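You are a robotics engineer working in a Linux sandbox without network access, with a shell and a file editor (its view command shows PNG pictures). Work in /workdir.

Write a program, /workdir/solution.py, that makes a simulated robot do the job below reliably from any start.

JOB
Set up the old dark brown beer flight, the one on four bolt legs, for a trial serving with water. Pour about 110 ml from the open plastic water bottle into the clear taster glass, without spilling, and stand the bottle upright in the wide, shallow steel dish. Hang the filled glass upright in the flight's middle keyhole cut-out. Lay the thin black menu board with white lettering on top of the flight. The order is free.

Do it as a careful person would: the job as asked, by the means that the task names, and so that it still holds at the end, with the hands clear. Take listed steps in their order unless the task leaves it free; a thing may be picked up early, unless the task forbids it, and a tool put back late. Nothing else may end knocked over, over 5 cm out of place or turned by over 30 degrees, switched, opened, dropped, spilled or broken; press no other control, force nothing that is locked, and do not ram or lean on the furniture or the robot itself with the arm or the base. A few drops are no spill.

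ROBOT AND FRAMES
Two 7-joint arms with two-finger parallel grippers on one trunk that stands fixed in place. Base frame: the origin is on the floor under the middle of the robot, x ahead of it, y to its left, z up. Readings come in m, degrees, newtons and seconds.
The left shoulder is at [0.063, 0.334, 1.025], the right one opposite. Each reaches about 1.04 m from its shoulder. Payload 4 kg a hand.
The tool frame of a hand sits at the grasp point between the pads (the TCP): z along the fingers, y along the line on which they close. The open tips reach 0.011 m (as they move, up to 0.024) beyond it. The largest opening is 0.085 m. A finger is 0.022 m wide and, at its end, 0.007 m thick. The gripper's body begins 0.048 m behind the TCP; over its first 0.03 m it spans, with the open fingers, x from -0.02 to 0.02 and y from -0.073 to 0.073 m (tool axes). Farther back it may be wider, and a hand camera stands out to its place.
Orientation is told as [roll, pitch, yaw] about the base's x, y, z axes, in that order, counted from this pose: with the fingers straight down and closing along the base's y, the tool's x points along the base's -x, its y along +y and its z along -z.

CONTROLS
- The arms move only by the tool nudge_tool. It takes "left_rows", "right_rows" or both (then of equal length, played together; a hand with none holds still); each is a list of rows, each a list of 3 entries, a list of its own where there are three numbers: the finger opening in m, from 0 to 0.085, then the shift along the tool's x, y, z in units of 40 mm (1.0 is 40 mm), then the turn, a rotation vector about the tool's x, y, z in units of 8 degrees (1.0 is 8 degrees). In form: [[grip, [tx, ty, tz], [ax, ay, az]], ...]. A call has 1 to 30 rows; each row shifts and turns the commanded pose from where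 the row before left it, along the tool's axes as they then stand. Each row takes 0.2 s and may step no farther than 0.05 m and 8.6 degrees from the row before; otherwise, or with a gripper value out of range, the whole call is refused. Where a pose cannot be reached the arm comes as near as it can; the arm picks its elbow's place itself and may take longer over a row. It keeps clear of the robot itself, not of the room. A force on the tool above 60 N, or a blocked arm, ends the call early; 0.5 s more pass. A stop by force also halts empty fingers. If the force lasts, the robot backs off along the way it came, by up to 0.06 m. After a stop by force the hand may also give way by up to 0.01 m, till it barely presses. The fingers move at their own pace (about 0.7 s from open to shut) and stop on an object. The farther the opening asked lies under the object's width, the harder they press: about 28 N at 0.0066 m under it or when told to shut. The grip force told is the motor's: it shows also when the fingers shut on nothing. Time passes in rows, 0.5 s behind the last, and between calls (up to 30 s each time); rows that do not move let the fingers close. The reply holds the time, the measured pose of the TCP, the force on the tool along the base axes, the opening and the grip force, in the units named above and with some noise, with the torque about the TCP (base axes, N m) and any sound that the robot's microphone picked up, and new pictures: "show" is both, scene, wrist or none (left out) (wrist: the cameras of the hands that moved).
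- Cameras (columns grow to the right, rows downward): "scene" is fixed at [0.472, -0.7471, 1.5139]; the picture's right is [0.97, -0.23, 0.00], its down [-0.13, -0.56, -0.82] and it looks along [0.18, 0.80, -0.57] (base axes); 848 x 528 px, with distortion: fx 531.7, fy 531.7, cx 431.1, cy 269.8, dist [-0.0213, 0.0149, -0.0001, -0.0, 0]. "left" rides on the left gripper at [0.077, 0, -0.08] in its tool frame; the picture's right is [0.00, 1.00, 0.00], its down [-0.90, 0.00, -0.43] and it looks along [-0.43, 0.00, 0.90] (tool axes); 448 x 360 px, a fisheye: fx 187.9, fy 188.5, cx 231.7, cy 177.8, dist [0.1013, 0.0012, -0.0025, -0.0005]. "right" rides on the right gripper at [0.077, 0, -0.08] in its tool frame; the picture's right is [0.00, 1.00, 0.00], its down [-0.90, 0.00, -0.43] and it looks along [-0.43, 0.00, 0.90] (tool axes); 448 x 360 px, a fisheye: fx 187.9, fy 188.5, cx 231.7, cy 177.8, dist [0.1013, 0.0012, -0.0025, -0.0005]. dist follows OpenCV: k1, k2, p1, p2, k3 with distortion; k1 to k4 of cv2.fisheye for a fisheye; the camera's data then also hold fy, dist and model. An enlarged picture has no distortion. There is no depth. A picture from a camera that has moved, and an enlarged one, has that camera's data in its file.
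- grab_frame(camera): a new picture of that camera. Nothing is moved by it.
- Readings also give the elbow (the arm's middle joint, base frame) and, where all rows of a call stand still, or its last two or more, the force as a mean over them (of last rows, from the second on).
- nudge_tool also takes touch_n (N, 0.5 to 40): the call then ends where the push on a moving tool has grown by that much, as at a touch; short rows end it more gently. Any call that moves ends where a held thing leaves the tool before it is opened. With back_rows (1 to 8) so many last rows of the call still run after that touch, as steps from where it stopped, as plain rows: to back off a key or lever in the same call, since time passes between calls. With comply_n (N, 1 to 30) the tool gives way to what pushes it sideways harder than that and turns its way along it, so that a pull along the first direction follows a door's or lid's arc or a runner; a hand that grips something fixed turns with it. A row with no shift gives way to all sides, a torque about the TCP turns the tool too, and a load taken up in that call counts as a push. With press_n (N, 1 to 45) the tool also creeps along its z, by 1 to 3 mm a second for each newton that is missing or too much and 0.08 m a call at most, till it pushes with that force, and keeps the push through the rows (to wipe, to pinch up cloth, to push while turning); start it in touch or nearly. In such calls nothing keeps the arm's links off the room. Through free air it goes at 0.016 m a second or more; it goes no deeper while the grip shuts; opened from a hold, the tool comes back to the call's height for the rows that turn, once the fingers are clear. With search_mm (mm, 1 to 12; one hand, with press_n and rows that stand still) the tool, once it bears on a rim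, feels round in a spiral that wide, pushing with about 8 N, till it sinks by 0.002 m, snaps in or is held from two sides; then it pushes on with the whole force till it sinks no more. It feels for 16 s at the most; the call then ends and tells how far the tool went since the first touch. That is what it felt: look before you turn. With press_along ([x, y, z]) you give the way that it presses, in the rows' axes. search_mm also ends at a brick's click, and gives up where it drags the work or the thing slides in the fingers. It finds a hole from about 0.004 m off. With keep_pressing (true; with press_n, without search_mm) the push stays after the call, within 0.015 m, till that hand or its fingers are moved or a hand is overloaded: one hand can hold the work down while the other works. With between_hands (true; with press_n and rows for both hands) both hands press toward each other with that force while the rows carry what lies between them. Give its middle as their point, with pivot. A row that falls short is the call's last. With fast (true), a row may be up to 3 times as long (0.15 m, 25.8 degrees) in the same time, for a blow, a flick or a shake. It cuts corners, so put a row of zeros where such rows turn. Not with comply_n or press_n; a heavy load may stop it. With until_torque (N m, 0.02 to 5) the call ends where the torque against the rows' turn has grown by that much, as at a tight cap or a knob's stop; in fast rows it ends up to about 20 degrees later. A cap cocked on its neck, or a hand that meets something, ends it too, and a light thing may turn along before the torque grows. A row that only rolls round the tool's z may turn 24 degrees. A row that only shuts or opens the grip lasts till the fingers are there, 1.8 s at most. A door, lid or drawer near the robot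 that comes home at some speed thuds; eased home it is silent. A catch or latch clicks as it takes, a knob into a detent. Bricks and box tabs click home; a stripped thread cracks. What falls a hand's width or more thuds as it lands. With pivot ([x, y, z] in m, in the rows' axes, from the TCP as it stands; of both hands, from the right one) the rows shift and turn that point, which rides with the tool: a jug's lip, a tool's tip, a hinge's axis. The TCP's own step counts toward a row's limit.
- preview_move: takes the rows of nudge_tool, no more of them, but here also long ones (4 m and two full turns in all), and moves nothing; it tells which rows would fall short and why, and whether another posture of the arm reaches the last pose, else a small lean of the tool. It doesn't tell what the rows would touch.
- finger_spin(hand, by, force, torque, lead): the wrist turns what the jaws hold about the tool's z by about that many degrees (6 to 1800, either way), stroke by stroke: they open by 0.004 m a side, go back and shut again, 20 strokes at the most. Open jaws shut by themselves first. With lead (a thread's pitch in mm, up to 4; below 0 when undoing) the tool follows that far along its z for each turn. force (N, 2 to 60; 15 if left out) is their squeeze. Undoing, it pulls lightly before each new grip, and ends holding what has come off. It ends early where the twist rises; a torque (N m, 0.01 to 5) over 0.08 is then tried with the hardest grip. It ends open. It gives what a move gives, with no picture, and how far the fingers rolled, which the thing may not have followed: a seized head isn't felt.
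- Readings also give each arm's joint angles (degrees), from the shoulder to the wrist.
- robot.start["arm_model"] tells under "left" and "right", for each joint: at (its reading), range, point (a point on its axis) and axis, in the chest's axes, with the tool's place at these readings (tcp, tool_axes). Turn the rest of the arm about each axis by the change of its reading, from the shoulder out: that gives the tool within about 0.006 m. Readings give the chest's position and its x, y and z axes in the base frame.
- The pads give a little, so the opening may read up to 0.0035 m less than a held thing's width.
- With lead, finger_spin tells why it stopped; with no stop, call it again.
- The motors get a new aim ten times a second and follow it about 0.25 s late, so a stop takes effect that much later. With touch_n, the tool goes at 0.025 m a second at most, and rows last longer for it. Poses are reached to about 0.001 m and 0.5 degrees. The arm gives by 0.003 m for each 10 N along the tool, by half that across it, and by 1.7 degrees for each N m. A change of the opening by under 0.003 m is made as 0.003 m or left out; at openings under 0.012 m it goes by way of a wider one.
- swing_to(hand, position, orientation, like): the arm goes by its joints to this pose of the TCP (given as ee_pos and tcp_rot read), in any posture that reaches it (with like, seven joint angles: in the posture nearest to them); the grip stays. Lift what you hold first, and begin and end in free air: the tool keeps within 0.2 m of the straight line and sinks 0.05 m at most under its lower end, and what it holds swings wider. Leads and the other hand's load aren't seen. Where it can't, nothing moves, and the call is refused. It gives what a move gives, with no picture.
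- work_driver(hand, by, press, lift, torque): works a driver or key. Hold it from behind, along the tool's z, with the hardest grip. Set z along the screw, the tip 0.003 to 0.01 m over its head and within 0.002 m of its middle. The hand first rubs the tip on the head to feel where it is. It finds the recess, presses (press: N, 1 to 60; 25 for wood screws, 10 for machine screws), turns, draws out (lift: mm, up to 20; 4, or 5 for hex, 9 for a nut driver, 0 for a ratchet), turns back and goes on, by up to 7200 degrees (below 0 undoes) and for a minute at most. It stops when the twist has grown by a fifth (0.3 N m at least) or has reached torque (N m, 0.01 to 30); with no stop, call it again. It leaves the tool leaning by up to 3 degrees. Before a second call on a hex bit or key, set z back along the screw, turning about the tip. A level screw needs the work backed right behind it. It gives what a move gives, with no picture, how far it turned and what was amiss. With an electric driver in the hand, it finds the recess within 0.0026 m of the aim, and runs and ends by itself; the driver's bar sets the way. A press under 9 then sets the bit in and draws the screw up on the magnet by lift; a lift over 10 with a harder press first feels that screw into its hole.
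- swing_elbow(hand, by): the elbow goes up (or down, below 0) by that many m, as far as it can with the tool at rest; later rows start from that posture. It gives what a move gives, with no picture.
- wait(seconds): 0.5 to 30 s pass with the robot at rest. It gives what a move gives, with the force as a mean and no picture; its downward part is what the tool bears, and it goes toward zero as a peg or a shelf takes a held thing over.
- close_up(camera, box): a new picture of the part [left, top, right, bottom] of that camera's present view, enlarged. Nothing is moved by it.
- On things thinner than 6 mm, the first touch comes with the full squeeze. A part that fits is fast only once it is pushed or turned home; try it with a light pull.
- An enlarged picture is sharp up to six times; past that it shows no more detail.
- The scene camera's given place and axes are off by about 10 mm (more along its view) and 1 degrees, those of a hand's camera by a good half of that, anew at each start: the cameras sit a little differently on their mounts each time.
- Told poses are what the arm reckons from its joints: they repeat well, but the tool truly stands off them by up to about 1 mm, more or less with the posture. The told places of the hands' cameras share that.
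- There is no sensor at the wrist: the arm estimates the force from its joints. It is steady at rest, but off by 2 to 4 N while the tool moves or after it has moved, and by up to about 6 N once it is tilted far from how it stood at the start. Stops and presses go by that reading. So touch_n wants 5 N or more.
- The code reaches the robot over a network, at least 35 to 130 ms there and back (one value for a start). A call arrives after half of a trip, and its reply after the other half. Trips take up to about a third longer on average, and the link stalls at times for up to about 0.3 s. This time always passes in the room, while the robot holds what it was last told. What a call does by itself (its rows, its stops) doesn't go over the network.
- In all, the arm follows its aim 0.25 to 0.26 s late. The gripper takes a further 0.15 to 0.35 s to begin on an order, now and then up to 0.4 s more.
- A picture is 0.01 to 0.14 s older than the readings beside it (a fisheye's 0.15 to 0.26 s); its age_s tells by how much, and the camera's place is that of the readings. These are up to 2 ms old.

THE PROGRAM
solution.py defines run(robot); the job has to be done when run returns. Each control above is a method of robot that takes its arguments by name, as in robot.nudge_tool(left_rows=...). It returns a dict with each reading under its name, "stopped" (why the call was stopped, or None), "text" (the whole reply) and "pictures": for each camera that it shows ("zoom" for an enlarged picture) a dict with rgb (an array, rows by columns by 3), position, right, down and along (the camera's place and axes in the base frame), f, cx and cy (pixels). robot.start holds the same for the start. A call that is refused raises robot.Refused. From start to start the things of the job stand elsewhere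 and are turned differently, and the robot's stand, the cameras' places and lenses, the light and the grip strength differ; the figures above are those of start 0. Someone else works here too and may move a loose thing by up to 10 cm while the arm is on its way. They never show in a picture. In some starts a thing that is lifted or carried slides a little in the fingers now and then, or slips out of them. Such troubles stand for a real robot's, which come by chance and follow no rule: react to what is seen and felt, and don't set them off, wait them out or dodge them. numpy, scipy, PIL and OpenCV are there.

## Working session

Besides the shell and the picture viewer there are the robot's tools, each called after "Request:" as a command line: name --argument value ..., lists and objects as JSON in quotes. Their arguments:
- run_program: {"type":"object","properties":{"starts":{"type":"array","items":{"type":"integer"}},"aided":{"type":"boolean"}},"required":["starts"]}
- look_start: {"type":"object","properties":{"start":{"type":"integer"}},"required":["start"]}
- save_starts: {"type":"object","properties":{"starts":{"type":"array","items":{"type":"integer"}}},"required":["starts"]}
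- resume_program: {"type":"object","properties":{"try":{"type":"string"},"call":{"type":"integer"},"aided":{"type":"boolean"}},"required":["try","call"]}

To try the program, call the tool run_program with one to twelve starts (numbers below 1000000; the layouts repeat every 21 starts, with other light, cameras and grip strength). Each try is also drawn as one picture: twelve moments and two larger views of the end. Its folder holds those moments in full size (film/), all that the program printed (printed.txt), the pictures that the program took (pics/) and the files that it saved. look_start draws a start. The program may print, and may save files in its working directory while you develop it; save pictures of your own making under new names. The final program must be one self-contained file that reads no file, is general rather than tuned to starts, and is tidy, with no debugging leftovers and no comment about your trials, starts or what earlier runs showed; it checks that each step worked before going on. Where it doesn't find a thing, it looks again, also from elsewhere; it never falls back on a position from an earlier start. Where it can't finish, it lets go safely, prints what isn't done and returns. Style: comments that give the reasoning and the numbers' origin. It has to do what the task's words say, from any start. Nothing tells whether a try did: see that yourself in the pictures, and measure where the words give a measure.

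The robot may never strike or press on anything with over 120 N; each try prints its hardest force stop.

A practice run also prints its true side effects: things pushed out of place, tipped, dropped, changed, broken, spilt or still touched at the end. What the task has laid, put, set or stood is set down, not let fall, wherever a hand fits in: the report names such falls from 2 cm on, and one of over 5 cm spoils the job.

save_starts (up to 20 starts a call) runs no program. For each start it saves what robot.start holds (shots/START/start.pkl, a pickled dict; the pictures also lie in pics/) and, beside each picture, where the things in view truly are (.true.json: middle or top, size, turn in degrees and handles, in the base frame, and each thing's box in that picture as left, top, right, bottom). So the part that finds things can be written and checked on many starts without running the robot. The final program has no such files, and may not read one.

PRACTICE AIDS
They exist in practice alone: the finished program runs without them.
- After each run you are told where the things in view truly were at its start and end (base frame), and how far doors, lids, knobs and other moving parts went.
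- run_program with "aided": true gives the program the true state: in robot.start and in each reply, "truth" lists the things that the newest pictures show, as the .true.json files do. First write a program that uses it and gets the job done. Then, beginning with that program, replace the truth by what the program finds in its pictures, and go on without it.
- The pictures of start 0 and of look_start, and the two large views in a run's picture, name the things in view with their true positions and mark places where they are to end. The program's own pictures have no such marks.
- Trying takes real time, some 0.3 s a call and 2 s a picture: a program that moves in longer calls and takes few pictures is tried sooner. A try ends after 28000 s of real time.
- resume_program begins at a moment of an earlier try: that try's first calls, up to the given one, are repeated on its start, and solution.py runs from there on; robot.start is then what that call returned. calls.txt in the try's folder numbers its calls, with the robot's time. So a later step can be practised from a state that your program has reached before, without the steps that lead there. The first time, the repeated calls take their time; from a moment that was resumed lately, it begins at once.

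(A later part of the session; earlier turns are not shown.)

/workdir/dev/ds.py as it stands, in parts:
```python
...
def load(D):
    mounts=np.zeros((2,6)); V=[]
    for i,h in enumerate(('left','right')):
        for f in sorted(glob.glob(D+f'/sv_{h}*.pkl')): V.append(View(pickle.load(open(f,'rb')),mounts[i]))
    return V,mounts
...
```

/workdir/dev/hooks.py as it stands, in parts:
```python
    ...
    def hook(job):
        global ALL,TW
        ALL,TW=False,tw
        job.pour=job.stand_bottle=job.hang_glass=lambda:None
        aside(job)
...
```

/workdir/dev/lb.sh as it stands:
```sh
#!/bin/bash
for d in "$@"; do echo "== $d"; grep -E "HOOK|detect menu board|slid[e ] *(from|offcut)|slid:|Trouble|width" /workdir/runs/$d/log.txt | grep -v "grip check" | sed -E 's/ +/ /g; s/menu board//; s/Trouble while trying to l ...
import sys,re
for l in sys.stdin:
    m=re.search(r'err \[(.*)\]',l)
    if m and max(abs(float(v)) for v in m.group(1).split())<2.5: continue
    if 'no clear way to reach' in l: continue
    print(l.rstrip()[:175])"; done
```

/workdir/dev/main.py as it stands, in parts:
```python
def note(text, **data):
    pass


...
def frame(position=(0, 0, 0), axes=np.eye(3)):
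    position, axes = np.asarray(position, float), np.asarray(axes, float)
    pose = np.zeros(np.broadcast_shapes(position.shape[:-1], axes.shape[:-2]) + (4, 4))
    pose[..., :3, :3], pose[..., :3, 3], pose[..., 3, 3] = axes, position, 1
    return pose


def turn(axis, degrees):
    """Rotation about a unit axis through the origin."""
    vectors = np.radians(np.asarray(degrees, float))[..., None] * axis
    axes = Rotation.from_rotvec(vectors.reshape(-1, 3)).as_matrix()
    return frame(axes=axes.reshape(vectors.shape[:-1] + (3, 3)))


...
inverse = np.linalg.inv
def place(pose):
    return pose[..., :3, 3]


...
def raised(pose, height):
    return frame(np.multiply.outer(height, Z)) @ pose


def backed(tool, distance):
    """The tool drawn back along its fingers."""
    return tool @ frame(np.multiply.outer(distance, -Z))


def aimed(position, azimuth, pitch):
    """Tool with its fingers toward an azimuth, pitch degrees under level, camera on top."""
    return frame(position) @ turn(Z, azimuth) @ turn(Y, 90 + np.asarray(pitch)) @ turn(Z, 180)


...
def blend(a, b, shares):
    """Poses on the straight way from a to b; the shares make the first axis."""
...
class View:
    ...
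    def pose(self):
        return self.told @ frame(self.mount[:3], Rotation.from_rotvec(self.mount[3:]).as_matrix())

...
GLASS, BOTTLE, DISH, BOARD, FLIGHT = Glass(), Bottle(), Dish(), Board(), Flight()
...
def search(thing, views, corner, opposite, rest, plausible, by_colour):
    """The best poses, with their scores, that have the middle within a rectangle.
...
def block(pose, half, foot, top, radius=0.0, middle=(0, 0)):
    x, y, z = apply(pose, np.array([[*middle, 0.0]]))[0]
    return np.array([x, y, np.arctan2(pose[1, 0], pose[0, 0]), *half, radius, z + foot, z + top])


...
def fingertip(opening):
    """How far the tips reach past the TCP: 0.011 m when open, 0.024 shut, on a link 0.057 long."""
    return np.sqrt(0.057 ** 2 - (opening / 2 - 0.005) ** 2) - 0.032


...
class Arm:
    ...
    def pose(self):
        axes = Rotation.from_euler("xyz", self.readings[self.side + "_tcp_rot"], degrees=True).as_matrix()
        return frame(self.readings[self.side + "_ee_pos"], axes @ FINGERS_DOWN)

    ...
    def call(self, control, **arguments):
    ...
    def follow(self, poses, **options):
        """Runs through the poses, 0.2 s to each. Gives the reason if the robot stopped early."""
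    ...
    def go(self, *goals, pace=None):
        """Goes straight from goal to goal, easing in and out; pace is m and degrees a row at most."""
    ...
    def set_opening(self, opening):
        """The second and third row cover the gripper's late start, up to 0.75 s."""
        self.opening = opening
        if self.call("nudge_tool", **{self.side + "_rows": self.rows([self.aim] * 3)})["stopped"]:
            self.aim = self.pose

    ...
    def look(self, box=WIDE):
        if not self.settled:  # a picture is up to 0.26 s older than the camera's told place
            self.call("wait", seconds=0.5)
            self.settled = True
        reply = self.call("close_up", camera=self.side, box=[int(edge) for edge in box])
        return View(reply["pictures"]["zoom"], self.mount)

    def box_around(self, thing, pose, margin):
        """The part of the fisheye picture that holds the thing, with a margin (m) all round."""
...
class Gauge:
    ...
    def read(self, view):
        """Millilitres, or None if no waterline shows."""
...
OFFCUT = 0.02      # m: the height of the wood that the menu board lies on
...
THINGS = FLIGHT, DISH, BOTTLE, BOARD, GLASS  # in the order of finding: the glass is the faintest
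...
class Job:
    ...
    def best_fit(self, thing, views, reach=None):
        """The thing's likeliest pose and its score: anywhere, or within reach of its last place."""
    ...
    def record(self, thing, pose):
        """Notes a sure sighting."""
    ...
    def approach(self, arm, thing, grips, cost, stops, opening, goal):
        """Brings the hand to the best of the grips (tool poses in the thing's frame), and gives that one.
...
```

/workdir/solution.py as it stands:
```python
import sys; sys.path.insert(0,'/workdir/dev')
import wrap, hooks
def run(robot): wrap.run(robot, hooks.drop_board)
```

Request:
run_program --starts '[12,1,15,9]' --aided true

```text
start 12: the program ran to its end; ended at 571 s after 274 calls; force stops 0; side effects: none; picture: runs/039_start12/film.png
truly, at the start (base frame, m): water bottle middle [0.764, -0.081, 0.966], turned 134.0 degrees; taster glass middle [0.633, 0.115, 0.913], turned 13.0 degrees; steel parts dish middle [0.526, -0.187, 0.881], turned -24.0 degrees; old beer flight second keyhole top [0.752, 0.15, 0.906], turned -90.0 degrees; menu board middle [0.55, 0.23, 0.881], turned -90.0 degrees; old beer flight middle [0.783, 0.15, 0.959], turned -90.0 degrees; cherry offcut middle [0.55, 0.23, 0.87], turned -90.0 degrees; lid middle [0.5, -0.38, 0.866], turned -90.0 degrees
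truly, at the end (base frame, m): water bottle middle [0.764, -0.081, 0.966], turned 134.0 degrees; taster glass middle [0.633, 0.115, 0.913], turned 13.0 degrees; steel parts dish middle [0.526, -0.187, 0.881], turned -24.0 degrees; old beer flight second keyhole top [0.752, 0.15, 0.906], turned -90.0 degrees; menu board middle [0.822, 0.153, 0.97], turned 91.0 degrees; old beer flight middle [0.783, 0.15, 0.959], turned -90.0 degrees; grimy carriage bolt middle [0.843, 0.283, 0.917], turned -90.0 degrees; first toolbox latch middle [0.956, 0.212, 0.958], turned to -0.0 degrees (shut 0.0, open 80.0); grimy carriage bolt middle [0.727, 0.284, 0.917], turned -90.0 degrees; grimy carriage bolt middle [0.841, 0.025, 0.917], turned -90.0 degrees; small-headed carriage bolt middle [0.725, 0.017, 0.917], turned -90.0 degrees; toolbox handle middle [1.052, 0.095, 1.021], turned to -0.0 degrees (shut 0.0, open 90.0); toolbox lid middle [1.064, 0.095, 0.988], turned to -0.0 degrees (shut 0.0, open 100.0); second toolbox latch middle [0.956, -0.022, 0.958], turned to -0.0 degrees (shut 0.0, open 80.0); lid middle [0.5, -0.38, 0.866], turned -90.0 degrees; thin walnut strip middle [0.943, 0.045, 0.863], turned -91.0 degrees
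truly, parts that move: first toolbox latch turns from 0 (shut) to 80 (open) degrees: -0 at the start, -0 to -0 on the way, -0 at the end; second toolbox latch turns from 0 (shut) to 80 (open) degrees: -0 at the start, -0 to -0 on the way, -0 at the end; toolbox handle turns from 0 (shut) to 90 (open) degrees: -0 at the start, -0 to -0 on the way, -0 at the end; top tool drawer slides from 0 (shut) to 360 (open) mm: 0 at the start, 0 to 0 on the way, 0 at the end; middle tool drawer slides from 0 (shut) to 360 (open) mm: 0 at the start, 0 to 0 on the way, 0 at the end; work light button slides from 0 (shut) to 2 (open) mm: -0 at the start, -0 to -0 on the way, -0 at the end; toolbox lid turns from 0 (shut) to 100 (open) degrees: -0 at the start, -0 to -0 on the way, -0 at the end
Trouble while trying to lay: there is no clear way to reach the menu board.
Trouble while trying to lay: there is no clear way to reach the menu board.
Trouble while trying to lay: there is no clear way to reach the menu board.
Trouble while trying to lay: there is no clear way to reach the menu board.
Trouble while trying to lay: the left arm stopped: stopped in row 24 (left hand): the held thing left the tool; the commanded pose is now the measured one.

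start 1: the program ran to its end; ended at 811 s after 396 calls; force stops 0; side effects: none; picture: runs/039_start1/film.png
truly, at the start (base frame, m): water bottle middle [0.832, -0.077, 0.966], turned -2.0 degrees; taster glass middle [0.492, 0.097, 0.913], turned -136.0 degrees; steel parts dish middle [0.552, -0.25, 0.881], turned -5.0 degrees; old beer flight second keyhole top [0.802, 0.15, 0.906], turned -90.0 degrees; menu board middle [0.6, 0.23, 0.881], turned -90.0 degrees; old beer flight middle [0.833, 0.15, 0.959], turned -90.0 degrees; cherry offcut middle [0.6, 0.23, 0.87], turned -90.0 degrees; lid middle [0.55, -0.38, 0.866], turned -90.0 degrees
truly, at the end (base frame, m): water bottle middle [0.832, -0.077, 0.966], turned -2.0 degrees; taster glass middle [0.492, 0.097, 0.913], turned -136.0 degrees; steel parts dish middle [0.552, -0.25, 0.881], turned -5.0 degrees; old beer flight second keyhole top [0.802, 0.15, 0.906], turned -90.0 degrees; menu board middle [0.873, 0.147, 0.97], turned -90.0 degrees; old beer flight middle [0.833, 0.15, 0.959], turned -90.0 degrees; grimy carriage bolt middle [0.777, 0.284, 0.917], turned -90.0 degrees; small-headed carriage bolt middle [0.775, 0.017, 0.917], turned -90.0 degrees; grimy carriage bolt middle [0.891, 0.025, 0.917], turned -90.0 degrees; grimy carriage bolt middle [0.893, 0.283, 0.917], turned -90.0 degrees; first toolbox latch middle [1.006, 0.211, 0.958], turned to -0.0 degrees (shut 0.0, open 80.0); work light button middle [0.71, 0.468, 1.153], slid to -0.0 (shut 0.0, open 0.002); cherry offcut middle [0.602, 0.227, 0.87], turned -91.0 degrees; second toolbox latch middle [1.006, -0.022, 0.958], turned to -0.0 degrees (shut 0.0, open 80.0); toolbox handle middle [1.102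, 0.095, 1.021], turned to -0.0 degrees (shut 0.0, open 90.0); lid middle [0.55, -0.38, 0.866], turned -90.0 degrees
truly, parts that move: work light button slides from 0 (shut) to 2 (open) mm: -0 at the start, -0 to -0 on the way, -0 at the end; second toolbox latch turns from 0 (shut) to 80 (open) degrees: -0 at the start, -0 to -0 on the way, -0 at the end; first toolbox latch turns from 0 (shut) to 80 (open) degrees: -0 at the start, -0 to -0 on the way, -0 at the end; top tool drawer slides from 0 (shut) to 360 (open) mm: 0 at the start, 0 to 0 on the way, 0 at the end; middle tool drawer slides from 0 (shut) to 360 (open) mm: 0 at the start, 0 to 0 on the way, 0 at the end; toolbox lid turns from 0 (shut) to 100 (open) degrees: -0 at the start, -0 to -0 on the way, -0 at the end; toolbox handle turns from 0 (shut) to 90 (open) degrees: -0 at the start, -0 to -0 on the way, -0 at the end
Trouble while trying to lay: there is no clear way to reach the menu board.
Trouble while trying to lay: there is no clear way to reach the menu board.
Trouble while trying to lay: there is no clear way to reach the menu board.
Trouble while trying to lay: there is no clear way to reach the menu board.
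Trouble while trying to lay: the left arm stopped: it fell short by 0.038 m and 10 degrees.
Trouble while trying to lay: the left arm stopped: stopped in row 5 (left hand): the held thing left the tool; the commanded pose is now the measured one.
Trouble while trying to lay: there is no clear way to reach the menu board.
Trouble while trying to lay: there is no clear way to reach the menu board.
Trouble while trying to lay: there is no clear way to reach the menu board.
Trouble while trying to lay: there is no clear way to reach the menu board.

start 15: the program ran to its end; ended at 957 s after 423 calls; force stops 0; side effects: menu board was let fall 5 cm into its place; picture: runs/039_start15/film.png
truly, at the start (base frame, m): water bottle middle [0.682, -0.069, 0.966], turned 143.0 degrees; taster glass middle [0.634, 0.091, 0.913], turned 77.0 degrees; steel parts dish middle [0.453, -0.035, 0.881], turned 80.0 degrees; old beer flight second keyhole top [0.752, 0.2, 0.906], turned -90.0 degrees; menu board middle [0.55, 0.28, 0.881], turned -90.0 degrees; old beer flight middle [0.783, 0.2, 0.959], turned -90.0 degrees; cherry offcut middle [0.55, 0.28, 0.87], turned -90.0 degrees; lid middle [0.5, -0.33, 0.866], turned -90.0 degrees
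truly, at the end (base frame, m): water bottle middle [0.682, -0.069, 0.966], turned 143.0 degrees; taster glass middle [0.634, 0.091, 0.913], turned 77.0 degrees; steel parts dish middle [0.453, -0.035, 0.881], turned 80.0 degrees; old beer flight second keyhole top [0.752, 0.2, 0.906], turned -90.0 degrees; menu board middle [0.491, 0.281, 0.861], turned -92.0 degrees; old beer flight middle [0.783, 0.2, 0.959], turned -90.0 degrees; cherry offcut middle [0.562, 0.284, 0.87], turned -89.0 degrees; lid middle [0.5, -0.33, 0.866], turned -90.0 degrees; grimy carriage bolt middle [0.727, 0.334, 0.917], turned -90.0 degrees; small-headed carriage bolt middle [0.725, 0.067, 0.917], turned -90.0 degrees; oak flight board middle [0.78, -0.3, 0.975], turned -90.0 degrees
truly, parts that move: second toolbox latch turns from 0 (shut) to 80 (open) degrees: -0 at the start, -0 to -0 on the way, -0 at the end; first toolbox latch turns from 0 (shut) to 80 (open) degrees: -0 at the start, -0 to -0 on the way, -0 at the end; top tool drawer slides from 0 (shut) to 360 (open) mm: 0 at the start, 0 to 0 on the way, 0 at the end; middle tool drawer slides from 0 (shut) to 360 (open) mm: 0 at the start, 0 to 0 on the way, 0 at the end; work light button slides from 0 (shut) to 2 (open) mm: -0 at the start, -0 to -0 on the way, -0 at the end
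Trouble while trying to lay: there is no clear way to reach the menu board.
Trouble while trying to lay: there is no clear way to reach the menu board.
Trouble while trying to lay: there is no clear way to reach the menu board.
Trouble while trying to lay: there is no clear way to reach the menu board.
Trouble while trying to lay: there is no clear way to reach the menu board.
Trouble while trying to lay: there is no clear way to reach the menu board.
Trouble while trying to lay: there is no clear way to reach the menu board.
Trouble while trying to lay: there is no clear way to reach the menu board.
Trouble while trying to lay: there is no clear way to reach the menu board.
Trouble while trying to lay: there is no clear way to reach the menu board.
Trouble while trying to lay: there is no clear way to reach the menu board.
Trouble while trying to lay: there is no clear way to reach the menu board.

start 9: the program ran to its end; ended at 1060 s after 504 calls; force stops 0; side effects: none; picture: runs/039_start9/film.png
truly, at the start (base frame, m): water bottle middle [0.717, -0.075, 0.966], turned -31.0 degrees; taster glass middle [0.43, 0.139, 0.913], turned -97.0 degrees; steel parts dish middle [0.493, -0.188, 0.881], turned 48.0 degrees; old beer flight second keyhole top [0.752, 0.15, 0.906], turned -90.0 degrees; menu board middle [0.55, 0.23, 0.881], turned -90.0 degrees; old beer flight middle [0.783, 0.15, 0.959], turned -90.0 degrees; work light button middle [0.66, 0.468, 1.153], slid to -0.0 (shut 0.0, open 0.002); cherry offcut middle [0.55, 0.23, 0.87], turned -90.0 degrees; lid middle [0.5, -0.38, 0.866], turned -90.0 degrees; grimy carriage bolt middle [0.727, 0.284, 0.917], turned -90.0 degrees
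truly, at the end (base frame, m): water bottle middle [0.717, -0.075, 0.966], turned -31.0 degrees; taster glass middle [0.43, 0.139, 0.913], turned -97.0 degrees; steel parts dish middle [0.493, -0.188, 0.881], turned 48.0 degrees; old beer flight second keyhole top [0.752, 0.15, 0.906], turned -90.0 degrees; menu board middle [0.821, 0.152, 0.97], turned -89.0 degrees; old beer flight middle [0.783, 0.15, 0.959], turned -90.0 degrees; grimy carriage bolt middle [0.727, 0.284, 0.917], turned -90.0 degrees; work light button middle [0.66, 0.468, 1.153], slid to -0.0 (shut 0.0, open 0.002); grimy carriage bolt middle [0.843, 0.283, 0.917], turned -90.0 degrees; first toolbox latch middle [0.956, 0.212, 0.958], turned to -0.0 degrees (shut 0.0, open 80.0); small-headed carriage bolt middle [0.725, 0.017, 0.917], turned -90.0 degrees; grimy carriage bolt middle [0.841, 0.025, 0.917], turned -90.0 degrees; cherry offcut middle [0.551, 0.228, 0.87], turned -90.0 degrees; lid middle [0.5, -0.38, 0.866], turned -90.0 degrees; toolbox handle middle [1.052, 0.095, 1.021], turned to -0.0 degrees (shut 0.0, open 90.0); second toolbox latch middle [0.956, -0.022, 0.958], turned to -0.0 degrees (shut 0.0, open 80.0)
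truly, parts that move: work light button slides from 0 (shut) to 2 (open) mm: -0 at the start, -0 to -0 on the way, -0 at the end; first toolbox latch turns from 0 (shut) to 80 (open) degrees: -0 at the start, -0 to -0 on the way, -0 at the end; second toolbox latch turns from 0 (shut) to 80 (open) degrees: -0 at the start, -0 to -0 on the way, -0 at the end; top tool drawer slides from 0 (shut) to 360 (open) mm: 0 at the start, 0 to 0 on the way, 0 at the end; middle tool drawer slides from 0 (shut) to 360 (open) mm: 0 at the start, 0 to 0 on the way, 0 at the end; toolbox handle turns from 0 (shut) to 90 (open) degrees: -0 at the start, -0 to -0 on the way, -0 at the end; toolbox lid turns from 0 (shut) to 100 (open) degrees: -0 at the start, -0 to -0 on the way, -0 at the end
Trouble while trying to lay: there is no clear way to reach the menu board.
Trouble while trying to lay: the left arm stopped: stopped in row 14 (left hand): the held thing left the tool; the commanded pose is now the measured one.
Trouble while trying to lay: there is no clear way to reach the menu board.
Trouble while trying to lay: the left arm stopped: stopped in row 6 (left hand): the held thing left the tool; the commanded pose is now the measured one.
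Trouble while trying to lay: there is no clear way to reach the menu board.
Trouble while trying to lay: there is no clear way to reach the menu board.
Trouble while trying to lay: there is no clear way to reach the menu board.
Trouble while trying to lay: there is no clear way to reach the menu board.
Trouble while trying to lay: the left arm stopped: stopped in row 5 (left hand): the held thing left the tool; the commanded pose is now the measured one.
Trouble while trying to lay: the left arm stopped: stopped in row 9 (left hand): the held thing left the tool; the commanded pose is now the measured one.
Trouble while trying to lay: the left arm stopped: stopped in row 30 (left hand): the held thing left the tool; the commanded pose is now the measured one.
Trouble while trying to lay: there is no clear way to reach the menu board.
```

```bash
cd /workdir/dev; ./lb.sh 039_start15 039_start1 039_start9 039_start12
```

```text
== 039_start15
c38 96.8 width 0.0500 force 33.0
c43 105.3 HOOK dropped at dx 0.077 h 0.12 twist -11 roll 5: [([0.629, 0.279, 0.861], -97.0, 0), ([0.55, 0.28, 0.87], -90.0, 0)]
c66 144.3 width 0.0500 force 33.3
c71 154.8 HOOK dropped at dx -0.036 h 0.05 twist 18 roll -6: [([0.517, 0.282, 0.875], -84.0, 23), ([0.55, 0.28, 0.87], -90.0, 0)]
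c87 180.7 [11] detect  at 0.870: 1.71 / 1.35 err [ 2.3 0. -4.6] tilt 23
c87 180.7 slide offcut
c91 194.4 [12] detect  at 0.870: 1.14 / 0.96 err [ 0.5 -3.6 -4.6] tilt 23
c94 196.8 [13] detect  at 0.870: 0.84 / 0.78 err [-0.5 -4.6 -4.6] tilt 23
c96 205.4 slid: None at [0.5312 0.284 0.8695] force [-2.2, 1.2, 8.0]
c113 236.0 slide from [0.514 0.283 0.86 ] lean 0 to [0.464 0.283 0.86 ] az 1
c122 259.7 slid: None at [0.4709 0.2831 0.858 ] force [4.0, -1.2, 11.5]
c137 291.6 slide from [0.511 0.283 0.86 ] lean 0 to [0.461 0.283 0.86 ] az 0
c146 317.6 slid: None at [0.466 0.2827 0.858 ] force [5.1, -0.3, 10.5]
c163 350.6 slide from [0.509 0.283 0.86 ] lean 0 to [0.469 0.243 0.86 ] az -0
c172 379.9 slid: None at [0.4717 0.2434 0.8583] force [1.9, -1.0, 11.6]
c209 459.9 slide from [0.507 0.281 0.861] lean 0 to [0.467 0.281 0.861] az -15
c218 477.6 slid: None at [0.4702 0.2807 0.8581] force [0.5, 0.5, 8.9]
c235 512.0 slide from [0.504 0.281 0.861] lean 0 to [0.464 0.241 0.861] az -1
c244 534.7 slid: None at [0.4679 0.243 0.8575] force [2.2, 4.3, 9.7]
c263 576.1 slide from [0.5 0.278 0.861] lean 0 to [0.46 0.318 0.861] az -1
c272 604.7 slid: None at [0.4632 0.3148 0.8575] force [2.1, -4.6, 10.0]
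c289 647.7 slide from [0.497 0.282 0.861] lean 0 to [0.467 0.282 0.861] az -1
c298 674.8 slid: None at [0.4711 0.2827 0.858 ] force [3.7, -0.9, 9.3]
c335 755.0 slide from [0.497 0.281 0.859] lean 0 to [0.457 0.281 0.859] az -1
c344 772.7 slid: None at [0.4622 0.2811 0.8581] force [4.0, -0.5, 9.9]
c359 806.5 slide from [0.495 0.281 0.859] lean 0 to [0.455 0.281 0.859] az -1
c368 829.2 slid: None at [0.4607 0.2807 0.858 ] force [5.1, 2.2, 11.2]
c383 859.6 slide from [0.494 0.281 0.859] lean 0 to [0.454 0.281 0.859] az -1
c392 884.3 slid: None at [0.4592 0.279 0.8579] force [5.1, 0.5, 11.0]
c411 926.9 slide from [0.493 0.281 0.859] lean 0 to [0.473 0.281 0.859] az -2
c420 950.8 slid: None at [0.4757 0.2804 0.8591] force [2.8, -0.8, 10.9]
c422 954.2 HOOK ended without a pick
== 039_start1
c38 96.5 width 0.0500 force 43.0
c43 105.7 HOOK dropped at dx -0.038 h 0.07 twist 7 roll -11: [([0.557, 0.224, 0.871], -90.0, 23), ([0.6, 0.23, 0.87], -90.0, 0)]
c59 131.2 slide offcut
c68 157.9 slid: None at [0.5712 0.2222 0.8707] force [-6.4, 2.3, 8.9]
c85 188.4 slide from [0.556 0.223 0.859] lean 0 to [0.506 0.263 0.859] az -0
c94 213.8 slid: None at [0.5124 0.2608 0.861 ] force [2.7, -3.7, 10.2]
c118 262.8 width 0.0500 force 42.7
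c123 273.6 HOOK dropped at dx 0.040 h 0.04 twist 6 roll -11: [([0.656, 0.233, 0.871], -92.0, 25), ([0.615, 0.229, 0.87], -92.0, 0)]
c137 289.4 slide offcut
c146 312.9 slid: None at [0.6487 0.2325 0.872 ] force [2.5, 1.8, 9.9]
c163 341.7 slide from [0.66 0.233 0.859] lean 0 to [0.66 0.113 0.859] az -1
c174 368.5 slid: None at [0.6622 0.1109 0.8599] force [-1.6, 1.1, 8.4]
c198 411.4 width 0.0500 force 43.0
c200 416.9 T: : it fell short by 0.038 m and 10 degrees.
c201 418.3 T: : stopped in row 5 (left hand): the held thing left the tool; the commanded pose is now the measured one.
c236 497.5 slide from [0.702 0.204 0.859] lean 0 to [0.662 0.124 0.859] az -3
c245 516.2 slid: None at [0.6635 0.1234 0.8596] force [-2.8, 2.1, 8.6]
c262 548.3 slide from [0.669 0.146 0.859] lean 0 to [0.659 0.106 0.859] az -4
c271 572.4 slid: None at [0.6623 0.1112 0.8613] force [0.0, 5.7, 11.3]
c297 621.1 width 0.0500 force 42.8
c302 631.7 HOOK dropped at dx 0.028 h 0.05 twist 12 roll 2: [([0.652, 0.233, 0.871], -90.0, 156), ([0.608, 0.227, 0.87], -91.0, 0)]
c318 656.2 slide offcut
c327 679.3 slid: None at [0.6464 0.2336 0.8723] force [4.0, 1.3, 10.4]
c344 708.2 slide from [0.654 0.233 0.859] lean 0 to [0.644 0.113 0.859] az -1
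c355 735.3 slid: None at [0.6485 0.1163 0.8609] force [-1.8, 7.1, 10.7]
c381 782.4 width 0.0500 force 42.4
c395 808.9 HOOK final True
== 039_start9
c38 93.2 width 0.0499 force 23.5
c43 101.8 HOOK dropped at dx 0.035 h 0.08 twist 6 roll 1: [([0.601, 0.231, 0.861], -91.0, 0), ([0.55, 0.23, 0.87], -90.0, 0)]
c59 125.5 slide from [0.6 0.232 0.86 ] lean 0 to [0.61 0.112 0.86 ] az -1
c68 147.9 slid: None at [0.6123 0.1159 0.8595] force [0.9, 2.9, 9.9]
c94 192.1 width 0.0499 force 24.2
c96 197.1 T: : stopped in row 14 (left hand): the held thing left the tool; the commanded pose is now the measured one.
c112 222.4 slide from [0.609 0.178 0.86 ] lean 0 to [0.609 0.098 0.86 ] az -10
c121 247.1 slid: None at [0.6114 0.1022 0.8598] force [-0.2, 4.1, 10.1]
c149 304.9 width 0.0499 force 23.7
c150 306.6 T: : stopped in row 6 (left hand): the held thing left the tool; the commanded pose is now the measured one.
c194 403.9 width 0.0499 force 23.8
c199 414.5 HOOK dropped at dx 0.028 h 0.02 twist -3 roll 15: [([0.59, 0.23, 0.871], -90.0, 155), ([0.55, 0.23, 0.87], -90.0, 0)]
c215 440.3 slide offcut
c224 463.3 slid: None at [0.5788 0.2314 0.87 ] force [1.0, -1.3, 10.8]
c241 494.5 slide from [0.592 0.231 0.858] lean 0 to [0.602 0.111 0.858] az 0
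c252 523.2 slid: None at [0.6026 0.1145 0.8594] force [0.2, 5.0, 11.2]
c278 569.2 width 0.0499 force 23.3
c283 579.5 HOOK dropped at dx -0.033 h 0.06 twist 1 roll 10: [([0.495, 0.224, 0.871], -90.0, 156), ([0.539, 0.23, 0.87], -90.0, 0)]
c299 605.0 slide offcut
c308 631.0 slid: None at [0.5065 0.223 0.8701] force [-4.5, -0.9, 9.8]
c327 667.9 slide from [0.494 0.224 0.858] lean 0 to [0.454 0.304 0.858] az -0
c336 697.4 slid: None at [0.4566 0.3017 0.859 ] force [4.5, -4.5, 10.6]
c360 756.2 width 0.0499 force 23.9
c362 759.8 T: : stopped in row 5 (left hand): the held thing left the tool; the commanded pose is now the measured one.
c389 817.5 width 0.0499 force 23.7
c391 821.8 T: : stopped in row 9 (left hand): the held thing left the tool; the commanded pose is now the measured one.
c436 920.1 width 0.0499 force 23.9
c438 928.8 T: : stopped in row 30 (left hand): the held thing left the tool; the commanded pose is now the measured one.
c454 954.7 slide from [0.683 0.128 0.859] lean 0 to [0.613 0.048 0.859] az 7
c463 978.9 slid: None at [0.618 0.0505 0.8599] force [4.7, 4.5, 8.9]
c487 1022.1 width 0.0499 force 23.5
c503 1057.3 HOOK final True
== 039_start12
c38 95.1 width 0.0500 force 43.6
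c43 103.9 HOOK dropped at dx 0.037 h 0.08 twist -3 roll 7: [([0.614, 0.199, 0.874], -126.0, 9), ([0.55, 0.23, 0.87], -90.0, 0)]
c59 127.2 slide from [0.615 0.198 0.871] lean 10 to [0.675 0.318 0.859] az -51
c68 153.5 slid: None at [0.6755 0.3102 0.8596] force [-1.1, -6.0, 9.3]
c92 191.7 width 0.0500 force 44.1
c97 203.1 HOOK dropped at dx -0.035 h 0.04 twist 12 roll -2: [([0.496, 0.226, 0.861], -93.0, 0), ([0.55, 0.23, 0.87], -90.0, 0)]
c113 227.8 slide from [0.497 0.226 0.859] lean 0 to [0.457 0.226 0.859] az -3
c122 251.7 slid: None at [0.4621 0.2252 0.8593] force [4.4, 1.0, 10.3]
c150 322.8 width 0.0500 force 41.6
c155 332.8 HOOK dropped at dx -0.029 h 0.03 twist -3 roll 4: [([0.508, 0.232, 0.871], -90.0, 24), ([0.55, 0.23, 0.87], -90.0, 0)]
c171 357.3 slide offcut
c180 379.3 slid: None at [0.5215 0.2311 0.8704] force [-6.8, -0.4, 9.8]
c197 409.2 slide from [0.506 0.232 0.859] lean 0 to [0.466 0.232 0.859] az -1
c206 432.8 slid: None at [0.4711 0.2307 0.8595] force [3.9, -0.6, 10.3]
c232 483.0 width 0.0500 force 43.7
c234 490.3 T: : stopped in row 24 (left hand): the held thing left the tool; the commanded pose is now the measured one.
c248 512.6 [29] detect  at 0.916: 1.33 / 0.76 err [ 1.6 0.3 -2.5] tilt 37
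c252 522.4 [30] detect  at 0.916: 1.85 / 0.79 err [ 1.6 -1.1 -2.5] tilt 37
c255 524.8 [31] detect  at 0.916: 1.75 / 0.65 err [ 1.6 -0.1 -2.5] tilt 37
c257 528.2 width 0.0500 force 43.9
c273 569.3 HOOK final True
```

```bash
cd /workdir/runs; for d in 039_start9 039_start12 039_start1 038_start3 038_start8 038_start5; do echo == $d; grep -E "grip az|width 0|left the tool; the commanded pose is now the measured one\.|HOOK|slid:" $d/log.txt | grep -v "grip check" | sed -E 's/joints.*//; s/Trouble.*row/LOST row/; s/\(left hand.*//; s/HOOK dropped.*/DROP/; s/slid:.*/slid/; s/^c[0-9]+ //' | awk '{printf "%s; ",$0} /LOST|DROP|slid|final/{print ""}' | grep width; done; grep -E "grip az|slid" 039_start15/log.txt | cut -c1-120 | head -12
```

```text
== 039_start9
77.2 grip az -90 pitch 65 ; 93.2 width 0.0499 force 23.5; 101.8 DROP; 
175.5 grip az -90 pitch 78 ; 192.1 width 0.0499 force 24.2; 197.1 LOST row 14 ; 
277.7 grip az 81 pitch 78 ; 304.9 width 0.0499 force 23.7; 306.6 LOST row 6 ; 
387.8 grip az 80 pitch 78 ; 403.9 width 0.0499 force 23.8; 414.5 DROP; 
543.0 grip az -90 pitch 65 ; 569.2 width 0.0499 force 23.3; 579.5 DROP; 
729.6 grip az -90 pitch 65 ; 756.2 width 0.0499 force 23.9; 759.8 LOST row 5 ; 
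787.0 grip az -93 pitch 65 ; 817.5 width 0.0499 force 23.7; 821.8 LOST row 9 ; 
903.3 grip az -94 pitch 65 ; 920.1 width 0.0499 force 23.9; 928.8 LOST row 30 ; 
1006.5 grip az -77 pitch 65 ; 1022.1 width 0.0499 force 23.5; 1057.3 HOOK final True; 
== 039_start12
79.7 grip az -90 pitch 65 ; 95.1 width 0.0500 force 43.6; 103.9 DROP; 
174.6 grip az 104 pitch 79 ; 191.7 width 0.0500 force 44.1; 203.1 DROP; 
295.3 grip az -93 pitch 65 ; 322.8 width 0.0500 force 41.6; 332.8 DROP; 
465.7 grip az -91 pitch 65 ; 483.0 width 0.0500 force 43.7; 490.3 LOST row 24 ; 
512.6 grip az -34 pitch 68 ; 528.2 width 0.0500 force 43.9; 569.3 HOOK final True; 
== 039_start1
81.2 grip az -90 pitch 65 ; 96.5 width 0.0500 force 43.0; 105.7 DROP; 
237.0 grip az -90 pitch 65 ; 262.8 width 0.0500 force 42.7; 273.6 DROP; 
387.9 grip az -89 pitch 78 ; 411.4 width 0.0500 force 43.0; 418.3 LOST row 5 ; 
595.9 grip az -94 pitch 65 ; 621.1 width 0.0500 force 42.8; 631.7 DROP; 
754.9 grip az -90 pitch 65 ; 782.4 width 0.0500 force 42.4; 808.9 HOOK final True; 
== 038_start3
79.3 grip az -90 pitch 65 ; 94.2 width 0.0499 force 40.0; 103.1 DROP; 
189.3 grip az -94 pitch 65 ; 212.7 width 0.0499 force 39.9; 222.0 DROP; 
348.7 grip az -90 pitch 65 ; 364.7 width 0.0499 force 39.8; 374.6 DROP; 
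492.5 grip az 88 pitch 78 ; 507.7 width 0.0499 force 39.9; 518.2 DROP; 
535.1 grip az -138 pitch 73 ; 554.7 width 0.0499 force 40.0; 583.9 HOOK final True; 
== 038_start8
79.8 grip az -90 pitch 65 ; 95.0 width 0.0499 force 22.9; 103.1 DROP; 
175.4 grip az -85 pitch 65 ; 190.3 width 0.0499 force 22.3; 200.9 DROP; 
315.2 grip az -89 pitch 65 ; 335.2 width 0.0499 force 23.1; 345.4 DROP; 
463.4 grip az -93 pitch 78 ; 483.6 width 0.0499 force 22.9; 493.6 DROP; 
648.9 grip az -94 pitch 65 ; 672.4 width 0.0499 force 22.7; 785.5 grip az -94 pitch 65 ; 801.1 width 0.0499 force 22.2; 830.9 HOOK final True; 
== 038_start5
79.8 grip az -90 pitch 65 ; 95.4 width 0.0500 force 26.7; 103.6 DROP; 
126.7 grip az -80 pitch 65 ; 149.1 width 0.0500 force 25.8; 157.8 DROP; 
427.6 grip az 89 pitch 65 ; 443.7 width 0.0500 force 26.8; 454.5 DROP; 
545.4 grip az -89 pitch 65 ; 570.9 width 0.0500 force 26.4; 581.9 DROP; 
848.9 grip az 89 pitch 78 ; 873.5 width 0.0500 force 26.9; 905.2 HOOK final True; 
c29 80.8 grip az -90 pitch 65 joints [-15.  28.  -0.  52. -25. 105. 100.]
c57 121.3 grip az 83 pitch 65 joints [  27.   20.    0.   64.   24.  103. -105.]
c87 180.7 slide offcut
c87 180.7 grip az 7 pitch 60 joints [ 12.  -2.  -1.  93.  11.  61. -23.]
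c96 205.4 slid: None at [0.5312 0.284  0.8695] force [-2.2, 1.2, 8.0]
c113 236.0 slide the menu board: 115 of 931, cost 1.5
c113 236.0 slide from [0.514 0.283 0.86 ] lean 0 to [0.464 0.283 0.86 ] az 1
c113 236.0 grip az 1 pitch 80 joints [-1.  8. -0. 76.  0. 86. -0.]
c122 259.7 slid: None at [0.4709 0.2831 0.858 ] force [4.0, -1.2, 11.5]
c137 291.6 slide the menu board: 121 of 931, cost 1.5
c137 291.6 slide from [0.511 0.283 0.86 ] lean 0 to [0.461 0.283 0.86 ] az 0
c137 291.6 grip az 0 pitch 80 joints [ 15.   9.  -0.  75.   3.  87. -15.]
```

```bash
cd /workdir/runs; python3 - <<'E'
import re,glob,numpy as np
for d in sorted(glob.glob('03[789]_start*')):
    L=open(d+'/log.txt').read().split('\n'); cur=None
    for l in L:
        m=re.search(r'slide from \[(.*?)\] lean (\d+) to \[(.*?)\]',l)
        if m: cur=dict(a=np.array(m.group(1).split(),float),b=np.array(m.group(3).split(),float),lean=int(m.group(2)))
        m=re.search(r'grip az (\S+) pitch (\d+)',l)
        if m and cur and 'p' not in cur: cur['p']=m.groups()
        m=re.search(r'slid:.*force (.*)',l)
        if m and cur: cur['f']=m.group(1)
        m=re.search(r'detect menu.*pos \[(.*?)\]',l)
        if m and cur and 'f' in cur:
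            c=np.array(m.group(1).split(),float)
            if cur['lean']<15: print(d,cur['p'],'want',((cur['b']-cur['a'])[:2]*1000).round(),'got',((c-cur['a'])[:2]*1000).round(),cur['f'])
            cur=None
E
```

```text
037_start3 ('4', '60') want [-40.   0.] got [-36.  -0.] [6.7, 0.2, 10.8]
038_start12 ('0', '60') want [60. 80.] got [59. 66.] [-4.1, -4.7, 11.2]
038_start12 ('-0', '60') want [-10.   0.] got [-9.  1.] [2.9, -0.8, 9.5]
038_start12 ('0', '80') want [-40.   0.] got [-35.  -0.] [5.0, -0.2, 8.6]
038_start3 ('-4', '60') want [-40.   0.] got [-35.  -1.] [6.5, -0.1, 10.7]
038_start3 ('-0', '60') want [-50.   0.] got [-47.  -1.] [6.1, -0.5, 9.5]
038_start3 ('-0', '60') want [ 30. 120.] got [26. 95.] [-1.1, -5.1, 8.6]
038_start5 ('0', '60') want [  0. 120.] got [ 1. 73.] [2.3, 0.7, 7.5]
038_start5 ('-1', '60') want [10. 40.] got [ 6. 11.] [-1.9, -3.4, 9.7]
038_start5 ('-1', '60') want [ 0. 40.] got [ 0. 12.] [-1.1, -4.1, 9.7]
038_start5 ('1', '60') want [-60.   0.] got [-56.  -2.] [3.9, 0.0, 9.0]
038_start5 ('0', '67') want [ 10. 120.] got [10. 74.] [0.2, -1.9, 9.7]
038_start5 ('-1', '60') want [ 0. 40.] got [ 2. 12.] [0.4, -0.3, 6.6]
038_start5 ('-1', '60') want [30. 40.] got [27. 34.] [-3.4, -3.6, 9.6]
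038_start8 ('4', '60') want [ -10. -120.] got [ -9. -93.] [1.3, 6.8, 11.8]
038_start8 ('1', '80') want [-40.   0.] got [-28.  -1.] [2.3, 2.4, 12.7]
038_start8 ('0', '60') want [   0. -120.] got [ 14. -84.] [0.1, 6.0, 10.2]
038_start8 ('-1', '60') want [  10. -120.] got [ 22. -82.] [0.6, 7.4, 10.6]
038_start8 ('-3', '60') want [-10. -40.] got [  3. -11.] [2.7, 5.2, 7.3]
039_start1 ('-0', '80') want [-50.  40.] got [-41.  36.] [2.7, -3.7, 10.2]
039_start1 ('-1', '60') want [   0. -120.] got [  3. -89.] [-1.6, 1.1, 8.4]
039_start1 ('-3', '60') want [-40. -80.] got [-33. -58.] [-2.8, 2.1, 8.6]
039_start1 ('-4', '60') want [-10. -40.] got [ -6. -33.] [0.0, 5.7, 11.3]
039_start1 ('-1', '60') want [ -10. -120.] got [ -5. -96.] [-1.8, 7.1, 10.7]
039_start12 ('-43', '54') want [ 60. 120.] got [7. 7.] [-1.1, -6.0, 9.3]
039_start12 ('-3', '80') want [-40.   0.] got [-36.  -0.] [4.4, 1.0, 10.3]
039_start12 ('-1', '80') want [-40.   0.] got [-35.  -2.] [3.9, -0.6, 10.3]
039_start15 ('1', '80') want [-50.   0.] got [-3.  0.] [4.0, -1.2, 11.5]
039_start15 ('0', '80') want [-50.   0.] got [-2.  0.] [5.1, -0.3, 10.5]
039_start15 ('-0', '80') want [-40. -40.] got [-2. -2.] [1.9, -1.0, 11.6]
039_start15 ('-0', '80') want [-40.   0.] got [-3.  0.] [0.5, 0.5, 8.9]
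039_start15 ('-1', '80') want [-40. -40.] got [-4. -3.] [2.2, 4.3, 9.7]
039_start15 ('-1', '80') want [-40.  40.] got [-3.  4.] [2.1, -4.6, 10.0]
039_start15 ('-1', '80') want [-30.   0.] got [-0. -1.] [3.7, -0.9, 9.3]
039_start15 ('-1', '80') want [-40.   0.] got [-2.  0.] [4.0, -0.5, 9.9]
039_start15 ('-1', '80') want [-40.   0.] got [-1. -0.] [5.1, 2.2, 11.2]
039_start15 ('-1', '80') want [-40.   0.] got [-2.  0.] [5.1, 0.5, 11.0]
039_start9 ('-1', '60') want [  10. -120.] got [  9. -89.] [0.9, 2.9, 9.9]
039_start9 ('-10', '60') want [  0. -80.] got [  3. -49.] [-0.2, 4.1, 10.1]
039_start9 ('0', '60') want [  10. -120.] got [  7. -91.] [0.2, 5.0, 11.2]
039_start9 ('-0', '80') want [-40.  80.] got [-34.  53.] [4.5, -4.5, 10.6]
039_start9 ('22', '60') want [-70. -80.] got [-60. -62.] [4.7, 4.5, 8.9]
```

```bash
cd /workdir; grep -E "^c11[0-3] " runs/039_start15/log.txt | cut -c1-150; sed -n 110,124p runs/039_start15/calls.txt; cat > dev/res.py <<'E'
# development only: builds a Job from the moment of an earlier logged try
import pickle,numpy as np,main,wrap
from main import *
def run(robot,folder,n,hook):
    start=pickle.load(open(folder+'/start.pkl','rb')); now=robot.start
    class R:
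        Refused=robot.Refused
        def __getattr__(s,k): return getattr(robot,k)
    r=R(); r.start=start
    def h(job):
        d=pickle.load(open(folder+'/n%03d.pkl'%n,'rb')); job.readings.update(now)
        f=pickle.load(open(folder+'/n001.pkl','rb')); job.mounts[0]=f['views'][0]['mount']; job.mounts[1]=f['views'][1]['mount']
        job.left.call('wait',seconds=.5)
        for a in(job.left,job.right): a.aim=a.pose; a.opening=a.width
        job.bench=d['bench']
        for th in THINGS: job.record(th,d['at'][th.name])
        job.at[BOARD]=d['pose']; job.dropped.add(BOARD)
        hook(job)
    wrap.run(r,h)
def trials(job):
    job.offcut=[block(frame((.562,.284,job.bench+OFFCUT)),(0.02,0.1),-OFFCUT,0)]
    arm=job.left
    for sx,pitch,N,dx in[(0,80,10,-.015),(-.015,80,10,-.015),(0,60,10,.012),(0,80,20,-.015),(0,45,10,-.015),(0,60,10,-.015),(.015,60,10,.015)]:
        b=job.at[BOARD]; touch=frame((sx,0,.002))@aimed((0,0,0),0,pitch)@frame((0.009,0,-fingertip(.06)))
        if b[0,0]<0: b=job.at[BOARD]=b@turn(Z,180)
        job.approach(arm,BOARD,touch[None],np.zeros(1),(.06,),.06,raised(b,.01)) if (sx,pitch,N)==(0,80,10) and False else None
        arm.opening=.06; arm.go(raised(b@touch,.08)); arm.go(b@touch,pace=(.015,4))
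        arm.follow(blend(arm.aim,frame(dx*X)@b@touch,np.r_[np.zeros(6),np.linspace(0,1,12)]),press_n=N,press_along=(-arm.aim[2,:3]).tolist())
        z=place(arm.pose@inverse(touch)); f=job.readings['left_contact_force']; arm.call('grab_frame',camera='left')
        arm.set_opening(.074); arm.follow(backed(arm.aim,[.01,.02,.03,.04,.06])); arm.aim=arm.pose
        p,s=job.best_fit(BOARD,[arm.look(arm.box_around(BOARD,b,.03))],.03); job.at[BOARD]=p
        main.note('HOOK spot %.3f pitch %d N %d want %.3f got %s end %s force %s'%(sx,pitch,N,dx,(place(p)-place(b)).round(4),z.round(4),f))
E
grep -E "\] detect menu" runs/039_start15/log.txt | sed -n 8,11p | cut -c1-100
```

```text
c110 234.9 swing left 6 off [ 4. -0.  3.  0.  1. -0. -1.]
c113 236.0 [14] detect menu board at 0.860: 1.90 / 1.49 pos [0.5144 0.283  0.8595] err [ 0.4 -0.  -0.5] tilt 0
c113 236.0 reach the menu board: 0 of 24, cost inf
c113 236.0 slide the menu board: 115 of 931, cost 1.5
c113 236.0 slide from [0.514 0.283 0.86 ] lean 0 to [0.464 0.283 0.86 ] az 1
c113 236.0 reach the menu board: 32 of 144, cost 7.4
c113 236.0 grip az 1 pitch 80 joints [-1.  8. -0. 76.  0. 86. -0.]
110 234.9 s swing_to
111 236.0 s wait
112 236.0 s close_up
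113 236.1 s close_up
114 245.7 s swing_to
115 247.7 s nudge_tool
116 248.8 s wait
117 248.9 s close_up
118 250.1 s nudge_tool
119 251.2 s wait
120 251.3 s close_up
121 253.2 s nudge_tool
122 259.7 s nudge_tool
123 261.8 s nudge_tool
124 263.2 s nudge_tool
c91 194.4 [12] detect menu board at 0.870: 1.14 / 0.96 pos [0.5179 0.2784 0.8695] err [ 0.5 -3.6 -4.
c94 196.8 [13] detect menu board at 0.870: 0.84 / 0.78 pos [0.5169 0.2774 0.8695] err [-0.5 -4.6 -4.
c113 236.0 [14] detect menu board at 0.860: 1.90 / 1.49 pos [0.5144 0.283  0.8595] err [ 0.4 -0.  -0
c117 248.8 [15] detect menu board at 0.860: 2.14 / 1.64 pos [0.5141 0.2832 0.8595] err [ 0.1  0.2 -0
```

```bash
cd /workdir; printf "import sys; sys.path.insert(0,'/workdir/dev')\nimport res\ndef run(robot): res.run(robot,'/workdir/runs/039_start15',15,res.trials)\n" > solution.py; cat solution.py
```

```text
import sys; sys.path.insert(0,'/workdir/dev')
import res
def run(robot): res.run(robot,'/workdir/runs/039_start15',15,res.trials)
```

Request:
resume_program --try "039_start15" --call 117 --aided true

```text
start 15: the program ran to its end; ended at 342 s after 57 calls; force stops 0; side effects: menu board was let fall 5 cm into its place; picture: runs/040_start15/film.png
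truly, at the start (base frame, m): water bottle middle [0.682, -0.069, 0.966], turned 143.0 degrees; taster glass middle [0.634, 0.091, 0.913], turned 77.0 degrees; steel parts dish middle [0.453, -0.035, 0.881], turned 80.0 degrees; old beer flight second keyhole top [0.752, 0.2, 0.906], turned -90.0 degrees; menu board middle [0.55, 0.28, 0.881], turned -90.0 degrees; old beer flight middle [0.783, 0.2, 0.959], turned -90.0 degrees; cherry offcut middle [0.55, 0.28, 0.87], turned -90.0 degrees; lid middle [0.5, -0.33, 0.866], turned -90.0 degrees
truly, at the end (base frame, m): water bottle middle [0.682, -0.069, 0.966], turned 143.0 degrees; taster glass middle [0.634, 0.091, 0.913], turned 77.0 degrees; steel parts dish middle [0.453, -0.035, 0.881], turned 80.0 degrees; old beer flight second keyhole top [0.752, 0.2, 0.906], turned -90.0 degrees; menu board middle [0.51, 0.282, 0.861], turned -89.0 degrees; old beer flight middle [0.783, 0.2, 0.959], turned -90.0 degrees; cherry offcut middle [0.572, 0.285, 0.87], turned -89.0 degrees; grimy carriage bolt middle [0.727, 0.334, 0.917], turned -90.0 degrees; small-headed carriage bolt middle [0.725, 0.067, 0.917], turned -90.0 degrees; grimy carriage bolt middle [0.843, 0.333, 0.917], turned -90.0 degrees; lid middle [0.5, -0.33, 0.866], turned -90.0 degrees; grimy carriage bolt middle [0.841, 0.075, 0.917], turned -90.0 degrees; oak flight board middle [0.78, -0.3, 0.975], turned -90.0 degrees
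truly, parts that move: second toolbox latch turns from 0 (shut) to 80 (open) degrees: -0 at the start, -0 to -0 on the way, -0 at the end; first toolbox latch turns from 0 (shut) to 80 (open) degrees: -0 at the start, -0 to -0 on the way, -0 at the end; top tool drawer slides from 0 (shut) to 360 (open) mm: 0 at the start, 0 to 0 on the way, 0 at the end; middle tool drawer slides from 0 (shut) to 360 (open) mm: 0 at the start, 0 to 0 on the way, 0 at the end
```

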